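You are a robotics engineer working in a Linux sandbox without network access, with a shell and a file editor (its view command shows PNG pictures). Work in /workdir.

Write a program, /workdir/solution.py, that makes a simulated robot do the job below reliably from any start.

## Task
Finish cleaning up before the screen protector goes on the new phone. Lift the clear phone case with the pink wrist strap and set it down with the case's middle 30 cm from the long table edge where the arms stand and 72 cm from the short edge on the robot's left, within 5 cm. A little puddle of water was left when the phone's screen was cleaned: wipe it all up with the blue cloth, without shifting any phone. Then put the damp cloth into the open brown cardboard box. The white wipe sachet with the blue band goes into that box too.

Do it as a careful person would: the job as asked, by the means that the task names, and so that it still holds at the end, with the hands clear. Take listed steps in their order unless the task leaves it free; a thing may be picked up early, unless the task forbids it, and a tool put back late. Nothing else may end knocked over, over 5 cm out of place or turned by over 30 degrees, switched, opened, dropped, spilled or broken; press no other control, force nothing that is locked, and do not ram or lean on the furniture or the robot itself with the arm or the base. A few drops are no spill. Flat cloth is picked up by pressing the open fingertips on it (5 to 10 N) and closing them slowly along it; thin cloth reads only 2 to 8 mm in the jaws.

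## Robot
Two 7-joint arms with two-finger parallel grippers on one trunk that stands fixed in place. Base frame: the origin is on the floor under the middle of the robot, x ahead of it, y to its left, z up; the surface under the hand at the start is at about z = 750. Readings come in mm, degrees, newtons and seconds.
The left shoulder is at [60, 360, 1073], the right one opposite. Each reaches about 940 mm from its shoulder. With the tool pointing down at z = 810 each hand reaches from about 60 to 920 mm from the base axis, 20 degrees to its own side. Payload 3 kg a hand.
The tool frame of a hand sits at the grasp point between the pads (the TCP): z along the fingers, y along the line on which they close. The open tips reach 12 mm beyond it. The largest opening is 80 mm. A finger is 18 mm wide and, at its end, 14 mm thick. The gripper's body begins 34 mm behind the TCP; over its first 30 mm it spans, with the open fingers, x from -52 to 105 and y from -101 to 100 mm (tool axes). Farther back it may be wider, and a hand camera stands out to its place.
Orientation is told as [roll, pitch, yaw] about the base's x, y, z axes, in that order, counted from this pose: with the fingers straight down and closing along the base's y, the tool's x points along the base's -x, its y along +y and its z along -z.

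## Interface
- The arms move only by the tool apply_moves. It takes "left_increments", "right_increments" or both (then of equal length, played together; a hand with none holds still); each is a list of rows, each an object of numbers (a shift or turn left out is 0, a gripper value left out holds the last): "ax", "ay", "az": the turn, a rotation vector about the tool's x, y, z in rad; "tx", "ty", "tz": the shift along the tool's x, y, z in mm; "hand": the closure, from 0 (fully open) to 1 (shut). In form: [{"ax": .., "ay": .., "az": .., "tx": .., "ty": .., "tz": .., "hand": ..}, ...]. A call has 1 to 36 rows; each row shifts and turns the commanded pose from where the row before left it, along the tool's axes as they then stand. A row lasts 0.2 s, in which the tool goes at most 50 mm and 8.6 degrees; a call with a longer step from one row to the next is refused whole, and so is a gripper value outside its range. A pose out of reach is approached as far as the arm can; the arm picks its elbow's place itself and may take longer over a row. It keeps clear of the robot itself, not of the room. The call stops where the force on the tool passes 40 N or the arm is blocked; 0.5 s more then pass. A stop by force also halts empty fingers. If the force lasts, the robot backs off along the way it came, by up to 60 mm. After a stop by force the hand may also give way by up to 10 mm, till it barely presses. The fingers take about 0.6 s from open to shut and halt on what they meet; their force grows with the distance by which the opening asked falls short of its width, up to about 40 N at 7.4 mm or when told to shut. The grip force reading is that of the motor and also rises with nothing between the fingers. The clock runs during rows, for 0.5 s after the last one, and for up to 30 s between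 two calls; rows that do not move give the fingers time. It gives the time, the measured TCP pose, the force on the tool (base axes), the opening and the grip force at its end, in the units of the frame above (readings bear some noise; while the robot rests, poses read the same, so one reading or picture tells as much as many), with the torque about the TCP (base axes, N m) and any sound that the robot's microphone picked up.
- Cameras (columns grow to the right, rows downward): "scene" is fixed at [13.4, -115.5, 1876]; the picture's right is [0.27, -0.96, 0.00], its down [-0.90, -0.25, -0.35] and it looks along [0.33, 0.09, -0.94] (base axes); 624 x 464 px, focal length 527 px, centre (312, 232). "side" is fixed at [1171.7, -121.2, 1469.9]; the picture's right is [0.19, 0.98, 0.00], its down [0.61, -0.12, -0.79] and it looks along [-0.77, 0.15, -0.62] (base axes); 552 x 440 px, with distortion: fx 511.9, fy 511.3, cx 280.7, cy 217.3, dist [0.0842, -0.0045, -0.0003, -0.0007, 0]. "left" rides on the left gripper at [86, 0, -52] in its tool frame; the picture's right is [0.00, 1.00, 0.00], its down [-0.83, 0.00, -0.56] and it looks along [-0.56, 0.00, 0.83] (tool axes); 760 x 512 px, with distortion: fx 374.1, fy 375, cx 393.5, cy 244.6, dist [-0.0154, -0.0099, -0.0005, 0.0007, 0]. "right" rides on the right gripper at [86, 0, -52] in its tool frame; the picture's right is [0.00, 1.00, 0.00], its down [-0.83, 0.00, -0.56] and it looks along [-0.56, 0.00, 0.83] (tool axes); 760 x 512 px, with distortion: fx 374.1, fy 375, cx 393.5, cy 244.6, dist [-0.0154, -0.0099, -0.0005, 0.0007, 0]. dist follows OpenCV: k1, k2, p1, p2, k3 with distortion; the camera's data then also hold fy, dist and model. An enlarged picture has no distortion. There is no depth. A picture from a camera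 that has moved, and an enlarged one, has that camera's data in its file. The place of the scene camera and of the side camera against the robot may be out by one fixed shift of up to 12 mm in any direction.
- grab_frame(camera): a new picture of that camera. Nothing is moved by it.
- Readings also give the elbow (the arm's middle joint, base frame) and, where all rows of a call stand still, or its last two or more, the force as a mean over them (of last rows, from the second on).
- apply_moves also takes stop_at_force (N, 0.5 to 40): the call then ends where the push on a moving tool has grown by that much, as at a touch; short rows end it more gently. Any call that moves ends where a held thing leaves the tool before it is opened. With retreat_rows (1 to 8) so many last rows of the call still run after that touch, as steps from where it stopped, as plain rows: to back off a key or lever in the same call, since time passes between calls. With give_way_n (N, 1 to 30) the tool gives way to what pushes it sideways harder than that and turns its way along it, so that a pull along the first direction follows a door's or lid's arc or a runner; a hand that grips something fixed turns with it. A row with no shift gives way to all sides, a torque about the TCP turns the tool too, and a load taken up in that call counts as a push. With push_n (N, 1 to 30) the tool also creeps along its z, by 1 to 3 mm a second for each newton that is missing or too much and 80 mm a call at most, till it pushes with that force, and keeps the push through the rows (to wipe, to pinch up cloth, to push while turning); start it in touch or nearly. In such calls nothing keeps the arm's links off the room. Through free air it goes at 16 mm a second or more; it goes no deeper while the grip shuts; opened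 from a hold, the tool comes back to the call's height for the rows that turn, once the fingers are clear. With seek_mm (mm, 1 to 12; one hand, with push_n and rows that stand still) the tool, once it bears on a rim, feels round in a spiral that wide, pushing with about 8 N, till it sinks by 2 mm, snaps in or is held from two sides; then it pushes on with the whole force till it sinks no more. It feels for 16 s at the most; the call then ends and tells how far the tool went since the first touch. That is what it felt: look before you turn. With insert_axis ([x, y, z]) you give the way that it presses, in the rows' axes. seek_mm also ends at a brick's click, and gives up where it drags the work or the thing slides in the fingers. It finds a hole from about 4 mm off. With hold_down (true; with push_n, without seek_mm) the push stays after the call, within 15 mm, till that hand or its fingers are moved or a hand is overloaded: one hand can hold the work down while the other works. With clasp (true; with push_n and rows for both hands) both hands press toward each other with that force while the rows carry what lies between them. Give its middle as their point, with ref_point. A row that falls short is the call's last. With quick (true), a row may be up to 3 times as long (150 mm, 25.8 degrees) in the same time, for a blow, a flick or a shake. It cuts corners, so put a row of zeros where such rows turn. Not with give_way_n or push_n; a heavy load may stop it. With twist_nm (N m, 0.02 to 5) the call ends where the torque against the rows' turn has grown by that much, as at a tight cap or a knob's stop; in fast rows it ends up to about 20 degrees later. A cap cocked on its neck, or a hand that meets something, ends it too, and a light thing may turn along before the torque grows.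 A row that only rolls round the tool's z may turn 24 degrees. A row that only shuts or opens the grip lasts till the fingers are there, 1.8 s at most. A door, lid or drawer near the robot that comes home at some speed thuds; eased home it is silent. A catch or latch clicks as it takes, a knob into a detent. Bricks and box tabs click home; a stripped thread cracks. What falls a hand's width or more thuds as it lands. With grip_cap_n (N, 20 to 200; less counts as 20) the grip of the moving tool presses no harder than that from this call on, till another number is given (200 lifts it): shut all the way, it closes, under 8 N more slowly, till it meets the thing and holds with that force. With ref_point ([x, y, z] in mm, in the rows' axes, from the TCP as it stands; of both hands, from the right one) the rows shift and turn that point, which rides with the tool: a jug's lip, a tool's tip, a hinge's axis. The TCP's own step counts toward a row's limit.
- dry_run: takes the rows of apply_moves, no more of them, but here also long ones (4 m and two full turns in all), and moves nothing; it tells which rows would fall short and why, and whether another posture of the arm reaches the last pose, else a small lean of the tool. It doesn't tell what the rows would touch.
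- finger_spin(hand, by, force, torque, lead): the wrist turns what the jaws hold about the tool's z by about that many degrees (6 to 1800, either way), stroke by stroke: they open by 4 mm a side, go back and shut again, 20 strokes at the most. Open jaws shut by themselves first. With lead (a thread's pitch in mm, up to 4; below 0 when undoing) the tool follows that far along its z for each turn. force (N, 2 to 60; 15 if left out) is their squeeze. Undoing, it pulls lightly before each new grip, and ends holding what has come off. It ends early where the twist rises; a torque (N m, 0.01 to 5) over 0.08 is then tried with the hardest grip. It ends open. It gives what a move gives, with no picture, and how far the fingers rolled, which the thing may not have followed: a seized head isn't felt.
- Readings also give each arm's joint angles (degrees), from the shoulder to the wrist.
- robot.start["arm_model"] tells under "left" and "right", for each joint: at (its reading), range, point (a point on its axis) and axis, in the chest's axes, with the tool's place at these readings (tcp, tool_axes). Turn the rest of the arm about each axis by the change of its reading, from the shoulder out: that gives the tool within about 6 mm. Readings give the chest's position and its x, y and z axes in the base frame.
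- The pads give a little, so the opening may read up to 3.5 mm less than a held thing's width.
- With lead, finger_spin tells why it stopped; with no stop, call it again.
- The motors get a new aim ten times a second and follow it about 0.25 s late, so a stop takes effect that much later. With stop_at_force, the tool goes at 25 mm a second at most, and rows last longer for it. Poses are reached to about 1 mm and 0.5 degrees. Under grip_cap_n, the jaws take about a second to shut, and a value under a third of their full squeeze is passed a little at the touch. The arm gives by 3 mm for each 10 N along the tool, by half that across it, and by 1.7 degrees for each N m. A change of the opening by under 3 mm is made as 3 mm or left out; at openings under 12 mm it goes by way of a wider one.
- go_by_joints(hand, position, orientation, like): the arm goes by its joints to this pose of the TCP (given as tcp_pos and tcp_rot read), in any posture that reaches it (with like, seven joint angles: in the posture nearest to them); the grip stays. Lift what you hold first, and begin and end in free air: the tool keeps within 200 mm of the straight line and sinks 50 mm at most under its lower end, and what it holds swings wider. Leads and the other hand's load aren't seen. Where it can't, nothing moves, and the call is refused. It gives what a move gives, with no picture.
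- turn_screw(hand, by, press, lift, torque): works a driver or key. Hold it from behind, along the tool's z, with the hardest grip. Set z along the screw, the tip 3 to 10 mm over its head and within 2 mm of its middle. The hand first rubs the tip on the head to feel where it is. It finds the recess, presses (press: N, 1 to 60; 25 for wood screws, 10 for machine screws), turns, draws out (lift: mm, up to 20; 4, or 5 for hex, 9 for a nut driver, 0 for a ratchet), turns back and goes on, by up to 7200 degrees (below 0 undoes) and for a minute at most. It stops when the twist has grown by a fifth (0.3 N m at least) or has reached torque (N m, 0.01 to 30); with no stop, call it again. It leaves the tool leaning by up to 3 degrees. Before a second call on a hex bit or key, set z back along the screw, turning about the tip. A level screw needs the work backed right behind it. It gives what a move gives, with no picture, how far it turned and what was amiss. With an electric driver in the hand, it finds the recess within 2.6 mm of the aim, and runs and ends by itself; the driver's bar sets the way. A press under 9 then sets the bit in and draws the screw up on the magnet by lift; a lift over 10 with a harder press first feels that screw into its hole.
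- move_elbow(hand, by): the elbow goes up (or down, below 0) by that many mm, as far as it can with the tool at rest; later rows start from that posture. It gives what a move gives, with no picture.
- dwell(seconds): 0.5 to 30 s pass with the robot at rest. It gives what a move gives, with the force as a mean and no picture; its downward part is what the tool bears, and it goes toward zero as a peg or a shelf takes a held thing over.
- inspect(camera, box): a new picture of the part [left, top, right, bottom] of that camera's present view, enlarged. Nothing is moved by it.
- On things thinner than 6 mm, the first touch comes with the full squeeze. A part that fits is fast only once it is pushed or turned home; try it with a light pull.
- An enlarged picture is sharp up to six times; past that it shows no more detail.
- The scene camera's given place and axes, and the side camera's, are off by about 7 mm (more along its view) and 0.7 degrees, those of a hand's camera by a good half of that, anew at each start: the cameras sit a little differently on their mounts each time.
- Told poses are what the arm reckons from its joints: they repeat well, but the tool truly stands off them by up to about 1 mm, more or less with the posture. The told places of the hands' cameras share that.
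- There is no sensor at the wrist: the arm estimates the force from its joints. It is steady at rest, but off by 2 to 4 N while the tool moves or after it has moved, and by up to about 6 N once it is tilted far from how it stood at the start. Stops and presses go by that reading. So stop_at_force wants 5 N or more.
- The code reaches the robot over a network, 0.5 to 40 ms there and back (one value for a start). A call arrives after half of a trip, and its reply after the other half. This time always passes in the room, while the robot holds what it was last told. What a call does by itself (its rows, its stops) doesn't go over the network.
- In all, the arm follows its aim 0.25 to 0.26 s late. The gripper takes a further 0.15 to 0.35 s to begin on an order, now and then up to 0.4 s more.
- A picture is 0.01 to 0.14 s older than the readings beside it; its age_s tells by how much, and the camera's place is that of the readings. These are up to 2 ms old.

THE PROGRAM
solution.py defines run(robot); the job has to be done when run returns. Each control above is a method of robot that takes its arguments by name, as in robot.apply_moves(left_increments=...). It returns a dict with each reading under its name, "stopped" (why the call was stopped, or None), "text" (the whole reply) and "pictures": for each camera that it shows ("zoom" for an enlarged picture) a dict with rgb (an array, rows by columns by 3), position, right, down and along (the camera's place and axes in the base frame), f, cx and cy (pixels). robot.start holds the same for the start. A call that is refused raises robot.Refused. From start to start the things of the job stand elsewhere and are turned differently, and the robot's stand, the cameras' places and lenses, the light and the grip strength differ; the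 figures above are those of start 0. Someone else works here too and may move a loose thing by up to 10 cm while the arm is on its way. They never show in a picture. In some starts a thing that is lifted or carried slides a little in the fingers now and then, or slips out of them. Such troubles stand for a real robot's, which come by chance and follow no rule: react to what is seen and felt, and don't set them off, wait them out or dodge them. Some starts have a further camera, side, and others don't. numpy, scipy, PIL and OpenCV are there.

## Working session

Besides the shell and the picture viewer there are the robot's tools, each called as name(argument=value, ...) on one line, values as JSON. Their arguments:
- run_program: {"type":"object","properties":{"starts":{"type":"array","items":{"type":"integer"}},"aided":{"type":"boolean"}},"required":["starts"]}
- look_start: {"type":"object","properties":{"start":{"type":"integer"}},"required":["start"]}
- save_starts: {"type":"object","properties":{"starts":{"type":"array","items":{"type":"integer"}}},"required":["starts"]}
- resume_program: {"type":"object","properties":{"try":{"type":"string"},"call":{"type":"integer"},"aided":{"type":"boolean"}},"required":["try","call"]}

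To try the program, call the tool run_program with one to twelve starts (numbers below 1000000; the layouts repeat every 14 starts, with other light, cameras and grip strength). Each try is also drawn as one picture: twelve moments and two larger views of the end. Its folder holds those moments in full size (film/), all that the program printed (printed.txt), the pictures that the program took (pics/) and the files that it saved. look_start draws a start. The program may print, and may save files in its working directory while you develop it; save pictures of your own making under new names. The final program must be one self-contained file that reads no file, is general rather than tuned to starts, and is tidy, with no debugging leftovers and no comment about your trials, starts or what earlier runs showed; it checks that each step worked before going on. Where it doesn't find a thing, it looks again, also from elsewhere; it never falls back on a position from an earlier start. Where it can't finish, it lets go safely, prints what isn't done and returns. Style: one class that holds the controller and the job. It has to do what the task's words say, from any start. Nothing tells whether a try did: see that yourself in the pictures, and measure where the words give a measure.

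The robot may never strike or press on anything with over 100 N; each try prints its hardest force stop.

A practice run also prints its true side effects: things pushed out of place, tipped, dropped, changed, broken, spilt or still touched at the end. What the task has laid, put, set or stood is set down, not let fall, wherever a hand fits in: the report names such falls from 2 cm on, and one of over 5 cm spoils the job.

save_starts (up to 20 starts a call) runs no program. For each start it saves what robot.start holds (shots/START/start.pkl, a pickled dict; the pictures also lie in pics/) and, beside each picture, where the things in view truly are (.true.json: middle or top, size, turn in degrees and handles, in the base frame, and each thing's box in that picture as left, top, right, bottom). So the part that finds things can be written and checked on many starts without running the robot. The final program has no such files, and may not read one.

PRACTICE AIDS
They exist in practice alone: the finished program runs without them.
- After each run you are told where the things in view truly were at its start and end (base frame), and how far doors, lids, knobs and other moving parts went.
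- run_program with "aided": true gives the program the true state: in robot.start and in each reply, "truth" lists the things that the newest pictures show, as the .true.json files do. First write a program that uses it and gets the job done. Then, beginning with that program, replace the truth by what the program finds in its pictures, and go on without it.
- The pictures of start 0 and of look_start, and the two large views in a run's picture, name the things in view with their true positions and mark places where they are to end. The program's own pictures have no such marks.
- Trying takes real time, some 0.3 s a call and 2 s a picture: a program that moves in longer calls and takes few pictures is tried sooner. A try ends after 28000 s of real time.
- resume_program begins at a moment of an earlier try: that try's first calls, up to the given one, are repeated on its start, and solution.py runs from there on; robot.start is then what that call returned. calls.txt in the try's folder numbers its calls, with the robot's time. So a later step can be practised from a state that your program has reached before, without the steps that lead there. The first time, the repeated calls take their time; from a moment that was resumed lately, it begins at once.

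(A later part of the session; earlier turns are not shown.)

```bash
cd /workdir && for s in 602 603 604 605 606 607 608 609 610 611 612 613; do echo -n "$s: "; ls runs/052_start$s/pics | grep zoom.png | tr '\n' ' '; echo; done; ls runs/052_start602 runs/052_start602/film; cat dev/mont.py; sed -n 420,900p solution.py
```

```text
602: 062_zoom.png 095_zoom.png 114_zoom.png 119_zoom.png 122_zoom.png 136_zoom.png 141_zoom.png 144_zoom.png 147_zoom.png 
603: 061_zoom.png 094_zoom.png 113_zoom.png 
604: 062_zoom.png 087_zoom.png 106_zoom.png 
605: 062_zoom.png 094_zoom.png 115_zoom.png 
606: 062_zoom.png 089_zoom.png 109_zoom.png 
607: 064_zoom.png 096_zoom.png 115_zoom.png 
608: 062_zoom.png 094_zoom.png 113_zoom.png 
609: 062_zoom.png 090_zoom.png 110_zoom.png 
610: 062_zoom.png 090_zoom.png 109_zoom.png 
611: 079_zoom.png 105_zoom.png 125_zoom.png 129_zoom.png 
612: 061_zoom.png 093_zoom.png 112_zoom.png 
613: 090_zoom.png 118_zoom.png 137_zoom.png 
runs/052_start602:
calls.txt
film
film.png
pics
printed.txt
solution.py

runs/052_start602/film:
00_0s.png
01_19s.png
02_42s.png
03_71s.png
04_89s.png
05_112s.png
06_136s.png
07_163s.png
08_206s.png
09_258s.png
10_306s.png
11_340s.png
import sys, cv2, numpy as np
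out, cols, scale = sys.argv[1], int(sys.argv[2]), float(sys.argv[3])
ims=[cv2.imread(f) for f in sys.argv[4:]]
h=max(i.shape[0] for i in ims); w=max(i.shape[1] for i in ims)
o=[]
for f,i in zip(sys.argv[4:],ims):
    c=np.zeros((h,w,3),np.uint8); c[:i.shape[0],:i.shape[1]]=i
    c=cv2.resize(c,None,fx=scale,fy=scale,interpolation=cv2.INTER_AREA if scale<1 else cv2.INTER_CUBIC)
    p=f.split('/'); cv2.putText(c,(p[-2][-10:]+'/' if len(p)>1 else '')+p[-1][:-4],(4,14),0,0.45,(0,255,255),1); o.append(c)
while len(o)%cols: o.append(o[0]*0)
cv2.imwrite(out,np.vstack([np.hstack(o[i:i+cols]) for i in range(0,len(o),cols)]))
            self.state = self.robot.dwell(seconds=0.7)
            self.rise(hand, low[2] + 30, 10.0)
            self.rise(hand, self.OVER_BOX, 25.0)
            if not (is_cloth and self.cloth_clings(hand)):
                return
            opening = 80.0
            self.move(hand, low + (0, 0, 20), step=15.0, opening=opening)
            self.play(hand, [{"tz": -70.0}, {}, {"tz": 70.0}, {}] * 3, quick=True)

    def put_back(self, hand):
        """Return a held thing to where it was taken."""
        if self.holds(hand):
            grip = self.grips[hand]
            if self.gap(self.position(hand), grip["from"]) > 30:
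                self.unwind(hand)
                self.travel(hand, (*grip["from"][:2], self.CARRY[grip["name"]]), grip["yaw"])
            self.move(hand, grip["from"] + (0, 0, 25), grip["yaw"], step=20.0)
            self.sink(hand, grip["from"][2], 1.0, 7)
            self.places[grip["name"]] = np.array([*grip["from"][:2], 0.0])

    def back_off(self, hand):
        if self.position(hand)[2] < self.OVER_BOX - 3 or hand in self.grips:
            self.let_go(hand, self.approach)

    def unwind(self, hand):
        """Bring an arm that has run into a joint's limit back to an easy posture."""
        if hand in self.stuck:
            self.play(hand, self.shift_rows(hand, (0, 0, max(self.RIM + 130 - self.position(hand)[2], 0)), 25.0))
            self.state = self.robot.go_by_joints(hand=hand, position=[450.0, self.SHOULDER[hand][1], 1150.0],
                                                 orientation=[0.0, 0.0, 0.0], like=self.postures[hand])
            self.stuck.remove(hand)

    def recover(self):
        """Put back what is still held, then free the fingers and raise both hands."""
        for hand, action in itertools.product(self.SHOULDER, (self.put_back, self.back_off, self.unwind)):
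            try:
                action(hand)
            except (RuntimeError, self.robot.Refused) as trouble:
                print("While recovering:", trouble)

    # ------------------------------------------------------------------ pictures

    @staticmethod
    def project(picture, points):
        """Pixel positions of points in the base frame."""
        ray = np.asarray(points, float) - picture["position"]
        depth = np.maximum(ray @ picture["along"], 1.0)
        x = np.clip(ray @ picture["right"] / depth, -1.6, 1.6)
        y = np.clip(ray @ picture["down"] / depth, -1.6, 1.6)
        if picture.get("dist") is not None:
            k1, k2, p1, p2, k3 = picture["dist"]
            r = x * x + y * y
            gain = 1 + r * (k1 + r * (k2 + r * k3))
            x, y = (x * gain + 2 * p1 * x * y + p2 * (r + 2 * x * x),
                    y * gain + 2 * p2 * x * y + p1 * (r + 2 * y * y))
        return np.stack([picture["cx"] + picture["f"] * x,
                         picture["cy"] + picture.get("fy", picture["f"]) * y], axis=-1)

    def silhouette(self, picture, points):
        """Mask of the convex body spanned by points in the base frame."""
        mask = np.zeros(picture["rgb"].shape[:2], np.uint8)
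        hull = cv2.convexHull(np.round(self.project(picture, points) * 8).astype(np.int32))
        return cv2.fillConvexPoly(mask, hull, 1, shift=3) > 0

    def tool_silhouette(self, picture, hand, points):
        frame = self.axes(*self.state[hand + "_tcp_rot"][::-1])
        return self.silhouette(picture, self.position(hand) + np.array(list(points)) @ frame.T)

    def prepare(self, picture, hand):
        """Correct the camera's place and colour cast, and add which pixels the fingers and their load leave free."""
        picture = dict(picture)
        error = self.camera_errors.get(hand, (0.0, 0.0))
        picture["position"] = picture["position"] - error[0] * picture["right"] - error[1] * picture["down"]
        half = self.opening(hand) / 2
        bodies = [[(x, side * (half + y), z) for x in (-13, 14) for y, z in ((-5, 16), (19, 16), (-5, -34), (32, -34))]
                  for side in (-1, 1)]
        if hand in self.grips:
            bodies.append(itertools.product((-30, 30), (-half - 3, half + 3), (-15, 25)))
        picture["free"] = ~np.any([self.tool_silhouette(picture, hand, body) for body in bodies], axis=0)
        if hand not in self.colour_gains:
            self.colour_gains[hand] = self.white_balance(picture)
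        picture["rgb"] = np.minimum(picture["rgb"] * self.colour_gains[hand], 255).astype(np.float32)
        return picture

    def white_balance(self, picture):
        """Gains that give the table top, which fills most of a camera's first view, its usual colour."""
        view = self.top_view(picture, (470.0, 0.6 * picture["position"][1], 0), (180, 240), self.TABLE, 4.0)
        gains = np.divide(self.TABLE_COLOUR, np.median(view["rgb"][view["free"]], axis=0) + 8)
        return np.minimum(gains / gains.min(), 1.6)

    def grab(self, hand):
        return self.prepare(self.robot.grab_frame(camera=hand)["pictures"][hand], hand)

    def enlarge(self, hand, picture, points):
        """An enlarged picture of the part of the present view that shows these points."""
        pixels = self.project(picture, points)
        size = picture["rgb"].shape[1::-1]
        low, high = np.clip(pixels.min(0), 0, size).astype(int), np.clip(pixels.max(0), 0, size).astype(int)
        if (high - low).min() < 30:
            return picture
        reply = self.robot.inspect(camera=hand, box=[*map(int, low), *map(int, high)])
        return self.prepare(reply["pictures"]["zoom"], hand)

    def viewpoint(self, place, distance, tilt, yaw):
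        """TCP position, yaw and pitch that aim the camera at a place, straight down or tilted forward."""
        pitch = self.CAMERA_DOWN_PITCH - tilt
        frame = self.axes(yaw, pitch)
        camera = self.at_height(place[:2], self.TABLE) - distance * frame @ self.CAMERA_AXIS
        return camera - frame @ self.CAMERA_PLACE, yaw, pitch

    def look(self, hand, place, distance, tilt=0.0, yaw=0.0):
        self.travel(hand, *self.viewpoint(place, distance, tilt, yaw), opening=80.0)
        return self.grab(hand)

    def look_at(self, hand, place, distance):
        """Look at a place from as nearly above it as the arm comfortably gets."""
        arm = np.array(place[:2]) - self.SHOULDER[hand]
        toward = self.bearing(arm)
        for tilt, yaw in ((0, 0), (0, toward + 2 * self.WRIST_MIDDLE[hand]), (12, toward), (24, toward)):
            position, _, pitch = self.viewpoint(place, distance, tilt, yaw)
            if self.reaches(hand, position, yaw, pitch):
                break
        return self.look(hand, place, distance, tilt, yaw)

    def top_view(self, picture, pose, half, z, res):
        """The level z as seen from above, with rows along the pose's heading and columns across it."""
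        grid = self.lattice(*(np.arange(-reach, reach + res / 2, res) for reach in half))
        points = self.to_base(pose, grid)
        pixels = self.project(picture, self.at_height(points, z)).astype(np.float32)
        source = np.float32(picture["rgb"])
        pixels_per_cell = res * picture["f"] / max(picture["position"][2] - z, 50.0)
        if pixels_per_cell > 1.2:
            source = cv2.GaussianBlur(source, (0, 0), 0.35 * pixels_per_cell)
        rgb = cv2.remap(source, pixels, None, cv2.INTER_LINEAR, borderMode=cv2.BORDER_REPLICATE)
        free = cv2.remap(picture["free"].astype(np.uint8), pixels, None, cv2.INTER_NEAREST) > 0
        return {"rgb": rgb, "free": free, "points": points, "grid": grid, "res": res}

    @staticmethod
    def disc(size):
        size = max(3, int(round(size)) | 1)
        return cv2.getStructuringElement(cv2.MORPH_ELLIPSE, (size, size))

    @staticmethod
    def blueness(rgb):
        red, green, blue = rgb[..., 0], rgb[..., 1], rgb[..., 2]
        lead = np.minimum((blue - red) / (blue + red + 60) - 0.14, 2 * (blue - green) / (blue + green + 60) - 0.04)
        return np.clip(lead / 0.08, 0, 1)

    @staticmethod
    def pinkness(rgb):
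        return ((rgb[..., 0] + rgb[..., 2]) / 2 - rgb[..., 1]) / (rgb.mean(-1) + 30)

    @staticmethod
    def edges(view, level, weak):
        """Direction of rising brightness, of length near 1 on any edge stronger than `weak` a cell."""
        smooth = cv2.GaussianBlur(np.log(level + 15), (0, 0), 0.9)
        rise = np.stack(np.gradient(smooth))
        return rise / np.sqrt((rise ** 2).sum(0) + weak ** 2) * view["free"]

    # ------------------------------------------------------------------ finding the things

    def evidence(self, name, view):
        """Maps of what speaks for the outline of that thing."""
        rgb = view["rgb"]
        if name == "case":
            pink = self.pinkness(cv2.GaussianBlur(rgb, (0, 0), max(0.7, 1.2 / view["res"])))
            ridge = cv2.morphologyEx(pink, cv2.MORPH_TOPHAT, self.disc(15 / view["res"]))
            return [np.clip((ridge - 0.015) / 0.05, 0, 1) * view["free"]]
        if name == "puddle":
            return self.edges(view, rgb.mean(-1), 0.04)
        if name == "phone":
            along, across = self.edges(view, rgb.mean(-1), 0.03)
            return [along ** 2 - across ** 2, 2 * along * across]
        return [*self.edges(view, rgb[..., 2], 0.05), self.blueness(rgb) * view["free"]]

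    def template(self, name, heading, res):
        """Filters that go with the maps of evidence; a full match scores about 1.

        A puddle is round, so its radius stands in for the heading.
        """
        half, radius = {"case": (np.subtract(self.CASE, 1), 11), "phone": (self.PHONE, 9),
                        "puddle": ((heading, heading), heading)}.get(name, (self.SACHET, 0))
        cells = int((np.hypot(*half) + 10) / res)
        grid = self.lattice(*[np.arange(-cells, cells + 1) * res] * 2)
        distance = self.outside((0, 0, heading), half, grid, radius)
        width = max(0.8 * res, 1.3)
        line = np.exp(-0.5 * (distance / width) ** 2)
        line /= line.sum()
        along, across = np.gradient(distance, res)
        if name == "case":
            flanks = np.exp(-0.5 * ((np.abs(distance) - 8) / width) ** 2)
            return [line - 0.7 * flanks / flanks.sum()]
        if name == "puddle":
            return [-line * along, -line * across]
        if name == "phone":
            return [line * (along ** 2 - across ** 2), line * 2 * along * across]
        inside = distance < -1
        band = inside & (self.to_local((0, 0, heading), grid)[..., 0] > half[0] - self.SACHET_BAND)
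        body = inside & ~band
        if name == "sachet back":
            return [-line * along, -line * across, -0.5 * inside / inside.sum()]
        return [-0.6 * line * along, -0.6 * line * across, 0.5 * (band / band.sum() - body / body.sum())]

    def match(self, name, picture, centre, reach, headings, res, z, count=1):
        """The best few poses of a thing within reach of a centre, each with its score."""
        border = 106 if name in ("case", "phone") else 48
        view = self.top_view(picture, (centre[0], centre[1], 0), np.add(reach, border), z, res)
        maps = [layer.astype(np.float32) for layer in self.evidence(name, view)]
        scores = np.array([sum(cv2.filter2D(layer, -1, kernel.astype(np.float32), borderType=cv2.BORDER_CONSTANT)
                               for layer, kernel in zip(maps, self.template(name, heading, res)))
                           for heading in headings])
        allowed = (np.abs(view["grid"]) <= reach).all(-1) & (self.on_table(view["points"]) > -15)
        best = np.where(allowed, scores.max(0), -1)
        found = []
        for _ in range(count):
            cell = np.unravel_index(best.argmax(), best.shape)
            place = view["points"][cell]
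            found.append((best[cell], np.array([*place, headings[scores[:, cell[0], cell[1]].argmax()]])))
            best[np.linalg.norm(view["points"] - place, axis=-1) < 40] = -1
        return found

    def search_area(self, picture, near, reach):
        """Centre and reach of a search: round a place, or all that the picture shows of the table."""
        return (near, (reach, reach)) if near is not None else (picture["position"], (400, 520))

    def candidates(self, name, picture, near, z, least, reach=130):
        """Well fitting poses of a thing, best first."""
        headings = np.arange(0, 360, 10) if name.startswith("sachet") else np.arange(0, 180, 4)
        found = []
        for score, pose in self.match(name, picture, *self.search_area(picture, near, reach), headings, 2.0, z, 3):
            if score > 0.6 * least:
                fine = pose[2] + np.arange(-1, 1.01, 0.2) * (headings[1] * 0.75)
                depths = (0, -7, 7) if name == "case" else (0,)
                found.append(max((self.match(name, picture, pose, (5, 5), fine, 1.0, z + depth)[0] for depth in depths),
                                 key=lambda item: item[0]))
        return sorted((item for item in found if item[0] > least), key=lambda item: -item[0])

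    def see_case(self, picture, near=None):
        """Pose of the case, heading toward its strap."""
        for score, pose in self.candidates("case", picture, near, self.TABLE + 10, 0.48):
            view = self.top_view(picture, pose, (200, 100), self.TABLE + 5, 2.0)
            pink = self.pinkness(cv2.GaussianBlur(view["rgb"], (0, 0), 1.0))
            strap = (pink > np.median(pink) + 0.045) & view["free"] & (view["rgb"].mean(-1) > 45)
            along = view["grid"][..., 0]
            lead = strap[along > self.CASE[0] + 8].sum() - strap[along < -self.CASE[0] - 8].sum()
            if near is not None and abs(self.wrap(pose[2] - near[2], 180)) < 10 and self.gap(pose, near) < 20:
                lead += 150 * np.cos(np.radians(pose[2] - near[2]))
            return score, np.array([*pose[:2], self.wrap(pose[2] + 180 * (lead < 0))])
        return None

    def see_phone(self, picture, near=None):
        """Pose of the wet phone: the one at its known place, or else the one under a puddle."""
        if near is not None:
            headings = near[2] + np.arange(-4, 4.1, 0.5)
            kept, moved = (self.match("phone", picture, near, (reach, reach), headings, 1.0, self.SCREEN)[0]
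                           for reach in (20, 110))
            found = moved if moved[0] > max(kept[0] + 0.15, 0.5) else kept
            if found[0] > 0.33:
                return found
        area = self.search_area(picture, near, 130)
        for roundness, puddle in self.match("puddle", picture, *area, np.arange(16, 37, 2), 2.0, self.SCREEN, 6):
            if roundness < 0.5:
                break
            for score, pose in self.candidates("phone", picture, puddle, self.SCREEN, 0.3, 55):
                view = self.top_view(picture, pose, np.subtract(self.PHONE, 6), self.SCREEN, 2.0)
                level = np.log(view["rgb"].mean(-1) + 15)
                radius = np.linalg.norm(view["points"] - puddle[:2], axis=-1)
                if radius.min() < 2 and score + roundness > 1.15:
                    glass, water = level[radius > puddle[2] + 6], np.median(level[radius < puddle[2]])
                    if np.percentile(glass, 75) + 0.2 < water < np.percentile(glass, 25) + 1.5:
                        return score + roundness, pose
        return None

    def see_water(self, picture, phone):
        """The screen as a top view with masks of the water and of what the hand and the cloth hide.

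        Water is lighter than the glass and sharply bounded, while reflections fade out softly.
        """
        view = self.top_view(picture, phone, np.subtract(self.PHONE, (9, 4)), self.SCREEN, 0.5)
        rgb = cv2.GaussianBlur(view["rgb"], (0, 0), 1.5)
        level = cv2.morphologyEx(np.log(rgb.mean(-1) + 15), cv2.MORPH_OPEN, self.disc(3))
        hidden = cv2.dilate(np.uint8(~view["free"] | (self.blueness(rgb) > 0.4)), self.disc(7)) > 0
        light = (level - ndimage.grey_opening(level, size=(151, 1)) > 0.25) & ~hidden
        slope = np.hypot(*np.gradient(level))
        labels, _ = ndimage.label(light)
        border = (cv2.erode(np.uint8(light | hidden), self.disc(3)) == 0) & light
        soft = [label for label in np.unique(labels[border])
                if np.percentile(slope[border & (labels == label)], 70) < 0.035]
        return dict(view, mask=light & ~np.isin(labels, soft), hidden=hidden)

    def see_sachet(self, picture, near=None, z=TABLE + 1.5):
        """Pose of the sachet, heading toward its blue band; near its last place also face down."""
        for score, pose in self.candidates("sachet", picture, near, z, 0.6 if near is None else 0.48):
            band = self.top_view(picture, (*self.to_base(pose, (17, 0)), pose[2]), (5, 23), z, 1.0)
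            if self.blueness(band["rgb"]).mean() > 0.3 and self.is_white(picture, pose, z, (-20, 5)):
                return score, pose
        if near is not None:
            for score, pose in self.candidates("sachet back", picture, near, z, 0.72):
                if all(self.is_white(picture, pose, z, part) for part in ((-21, -12), (-12, 12), (12, 21))):
                    return 0.5 * score, pose
        return None

    def is_white(self, picture, pose, z, part):
        """Whether that stretch of a sachet's face is colourless and lighter than the table round it."""
        view = self.top_view(picture, pose, (40, 40), z, 1.0)
        along, across = view["grid"][..., 0], np.abs(view["grid"][..., 1])
        face = np.median(view["rgb"][(along > part[0]) & (along < part[1]) & (across < 22)], axis=0)
        around = np.percentile(view["rgb"].mean(-1)[np.abs(view["grid"]).max(-1) > 33], 30)
        return np.ptp(face) < 0.36 * face.max() and face[0] < 1.2 * face[2] and face.mean() > 1.25 * around + 10

    def cloth_patch(self, picture, centre, reach):
        """The largest blue patch that, unlike a glare, is sharply bounded all round, as a top view with its mask."""
        view = self.top_view(picture, (centre[0], centre[1], 0), reach, self.TABLE + 3, 2.0)
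        rgb = cv2.GaussianBlur(view["rgb"], (0, 0), 1.0)
        tint = (rgb[..., 2] - rgb[..., 0]) / (rgb[..., 2] + rgb[..., 0] + 60)
        contrast = cv2.morphologyEx(tint, cv2.MORPH_GRADIENT, self.disc(7))
        in_view = cv2.erode(np.uint8(view["free"]), self.disc(5), borderValue=0) > 0
        deep = (self.blueness(rgb) > 0.3) & (rgb[..., 2] - rgb[..., 0] > 25)
        for level, least in ((0.07, 3300), (0.12, 3300), (0.17, 2000), (0.22, 2000)):
            labels, count = ndimage.label(cv2.morphologyEx(np.uint8((tint > level) & view["free"]), cv2.MORPH_OPEN,
                                                           self.disc(5)))
            for label in 1 + np.argsort(-np.bincount(labels.ravel(), minlength=count + 1)[1:]):
                patch = ndimage.binary_fill_holes(labels == label)
                if patch.sum() * 4 < least:
                    break
                border = patch & ~ndimage.binary_erosion(patch) & in_view
                if border.any() and deep[patch].mean() > 0.25 and np.percentile(contrast[border], 8) > 0.07:
                    return dict(view, mask=patch)
        return None

    def see_cloth(self, picture, near=None):
        """Pose of the blue cloth, scored by the area that shows."""
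        view = self.cloth_patch(picture, *self.search_area(picture, near, 220))
        if view is None:
            return None
        points = view["points"][view["mask"]]
        heading = cv2.minAreaRect(points.astype(np.float32))[2]
        return len(points), np.array([*points.mean(0), self.wrap(heading, 90)])

    def cloth_clings(self, hand):
        picture = self.grab(hand)
        half = self.opening(hand) / 2 + 25
        jaws = self.tool_silhouette(picture, hand, itertools.product((-15, 15), (-half, half), (-25, 14)))
        return (self.blueness(picture["rgb"])[jaws & picture["free"]] > 0.6).mean() > 0.1

    def box_outline(self, pose):
        low = self.RIM - self.FLAP_DROP
        levels = ((self.BOX_RIM, self.RIM), (self.BOX_RIM, self.TABLE),
                  ((self.BOX_FLAPS[0], self.BOX_RIM[1]), low), ((self.BOX_RIM[0], self.BOX_FLAPS[1]), low))
        return np.vstack([self.at_height(self.to_base(pose, self.corners(half)), z) for half, z in levels])

    def cardboard(self, picture, near):
        """Per pixel +1 for cardboard brown, -1 for anything else and 0 where the table is not in view."""
        rgb = cv2.GaussianBlur(picture["rgb"], (0, 0), 1.5)
        red, blue = rgb[..., 0], rgb[..., 2]
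        rows, columns = np.indices(red.shape)
        rays = (picture["along"] * picture["f"] + np.multiply.outer(columns - picture["cx"], picture["right"])
                + np.multiply.outer(rows - picture["cy"], picture["down"]))
        sink = np.maximum(-rays[..., 2:], 1.0) / (picture["position"][2] - self.TABLE)
        shown = picture["free"] & (self.on_table(picture["position"][:2] + rays[..., :2] / sink) > 8)
        warmth = (red - blue) / (red + blue + 70)
        shown &= self.blueness(rgb) < 0.9
        table = shown if near is None else shown & ~self.silhouette(picture, self.box_outline(near))
        usual = np.percentile(warmth[table], 40) if table.any() else 0.0
        return np.clip((warmth - usual - 0.065) / 0.025, -1, 1) * shown

    def see_box(self, pictures, near=None):
        """Pose of the box, fitted to its brown silhouette."""
        maps = [self.cardboard(picture, near) for picture in pictures]

        def support(pose):
            return sum(brown[self.silhouette(picture, self.box_outline(pose))].sum()
                       for picture, brown in zip(pictures, maps))

        if near is None:
            grid = self.lattice(np.arange(200, 1000, 10.0), np.arange(-700, 700, 10.0))
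            votes = sum(cv2.remap(brown, self.project(picture, self.at_height(grid, self.RIM - 40)).astype(np.float32),
                                  None, cv2.INTER_NEAREST) for picture, brown in zip(pictures, maps))
            votes = cv2.blur(np.where(self.on_table(grid) > 0, votes, -1), (17, 17))
            near = grid[np.unravel_index(votes.argmax(), votes.shape)]
        fits = []
        for heading in (near[2:] if len(near) > 2 else (0, 45, 90, 135)):
            pose = np.array([near[0], near[1], heading], float)
            score = support(pose)
            for step in (16, 8, 4, 2, 1):
                for _ in range(12):
                    trials = pose + np.vstack([np.eye(3), -np.eye(3)]) * (step, step, step / 2)
                    scores = [support(trial) for trial in trials]
                    if max(scores) <= score:
                        break
                    score, pose = max(scores), trials[np.argmax(scores)]
            fits.append((score, pose))
        score, pose = max(fits, key=lambda fit: fit[0])
        seen = sum(np.abs(brown[self.silhouette(picture, self.box_outline(pose))]).sum()
                   for picture, brown in zip(pictures, maps))
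        return pose if seen > 5000 and score > (0.6 if len(pictures) == 1 else 0.3) * seen else None

    def line_profile(self, picture, pose, half):
        """For each line along the pose's heading, the share of it that shows as an edge."""
        view = self.top_view(picture, pose, half, self.TABLE, 2.0)
        free = cv2.erode(view["free"].astype(np.uint8), self.disc(5)) > 0
        along, across = self.edges(view, view["rgb"][..., :2].mean(-1), 0.03)
        share = ((across ** 2 - along ** 2) * free).sum(0) / np.maximum(free.sum(0), 0.6 * len(free))
        return share, view["points"][len(free) // 2]

    def see_table(self, pictures):
        """Pose of the table's near left corner, from its two edges in the survey pictures."""
        left_edges, near_edges = [], []
        for picture in pictures:
            x, y = picture["position"][:2]
            if y > 0:
                lines = []
                for heading in np.arange(-10, 10.1, 0.5):
                    share, points = self.line_profile(picture, (x + 130, 450, heading), (240, 260))
                    lines.append((share.max(), heading, *points[share.argmax()]))
                if max(lines)[0] > 0.45:
                    left_edges.append(max(lines)[1:])
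        if not left_edges:
            return None
        heading, *on_left = np.mean(left_edges, axis=0)
        for picture in pictures:
            x, y = picture["position"][:2]
            if x < 470:
                middle = np.clip(y, -100, on_left[1] - 330)
                profiles = [self.line_profile(picture, (270, middle, heading - 90 + lean), (320, 110))
                            for lean in (0, -0.5, 0.5, -1, 1)]
                share = np.max([profile[0] for profile in profiles], axis=0)
                peaks = np.flatnonzero((share > 0.55) & (share == ndimage.maximum_filter1d(share, 5)))
                if len(peaks):
                    near_edges.append(profiles[0][1][peaks[-1]])
        if not near_edges:
            return None
        ahead = self.to_local((0, 0, heading), near_edges)[:, 0]
        aside = self.to_local((0, 0, heading), on_left)[1]
        return np.array([*self.to_base((0, 0, heading), (ahead[ahead > ahead.max() - 18].mean(), aside)), heading])

    def see_clutter(self, pictures, centre, reach):
        """A map of the sharp outlines that show on the table in every picture that covers them."""
        seen, marked = False, True
        for picture in pictures:
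            view = self.top_view(picture, (centre[0], centre[1], 0), reach, self.TABLE + 2, 2.0)
            strength = (self.edges(view, view["rgb"].max(-1), 0.09) ** 2).sum(0)
            outline = cv2.dilate((strength > 0.5).astype(np.uint8), self.disc(1 + len(pictures))) > 0
            seen, marked = seen | view["free"], marked & (outline | ~view["free"])
        return {"mask": seen & marked, "origin": view["points"][0, 0]}

    @staticmethod
    def cluttered(clutter, points):
        """The share of these points (along their last but one axis) that lie on clutter."""
        cells = np.round((points - clutter["origin"]) / 2.0).astype(int)
        cells = np.clip(cells, 0, np.subtract(clutter["mask"].shape, 1))
        return clutter["mask"][cells[..., 0], cells[..., 1]].mean(-1)


    # ------------------------------------------------------------------ keeping track of the things

    def see(self, name, picture, near=None):
        return getattr(self, "see_" + name)(picture, near)

    def survey(self, names):
        """Look over the whole work area, each time from somewhat different places."""
        shift = self.spin(137.0 * self.surveys) @ (40.0 * min(self.surveys, 1), 0.0)
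        self.surveys += 1
        pictures = [self.look(hand, place + shift, distance, tilt) for hand, place, distance, tilt in self.SURVEY]
        if self.table is None:
            self.table = self.see_table(pictures)
        if self.table is None:
            raise LookupError("the table's edges were not found")
        box = self.see_box(pictures)
        if box is None and self.box is None:
            raise LookupError("the box was not found")
        if box is not None and (self.box is None or self.gap(box, self.box) > 20):
            turn = 0.0 if self.box is None else 180 * round((self.box[2] - box[2]) / 180)
            self.box = box + (0, 0, turn)
            self.measure_box()
        self.clutter = self.see_clutter(pictures, self.to_base(self.table, (300, -500)), (320, 520))
        for name in names:
            best = 0.0
            for picture in pictures:
                found = self.see(name, picture) if best < self.SURE[name] else None
                if found and found[0] > best:
```

```bash
cd /workdir && f=""; for s in 602 603 604 605 606 607 608 609 610 611 612 613; do z=($(ls runs/052_start$s/pics/*_zoom.png)); mkdir -p view/z/$s; cp ${z[0]} view/z/$s/a_before.png; n=2; [ $s = 602 ] && n=8; [ $s = 611 ] && n=3; cp ${z[$n]} view/z/$s/b_after.png; f="$f view/z/$s/a_before.png view/z/$s/b_after.png"; done; python3 dev/mont.py view/m1.png 6 0.4 $f; python3 -c "
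import cv2;print(cv2.imread('view/m1.png').shape)"
```

```text
(816, 1824, 3)
```

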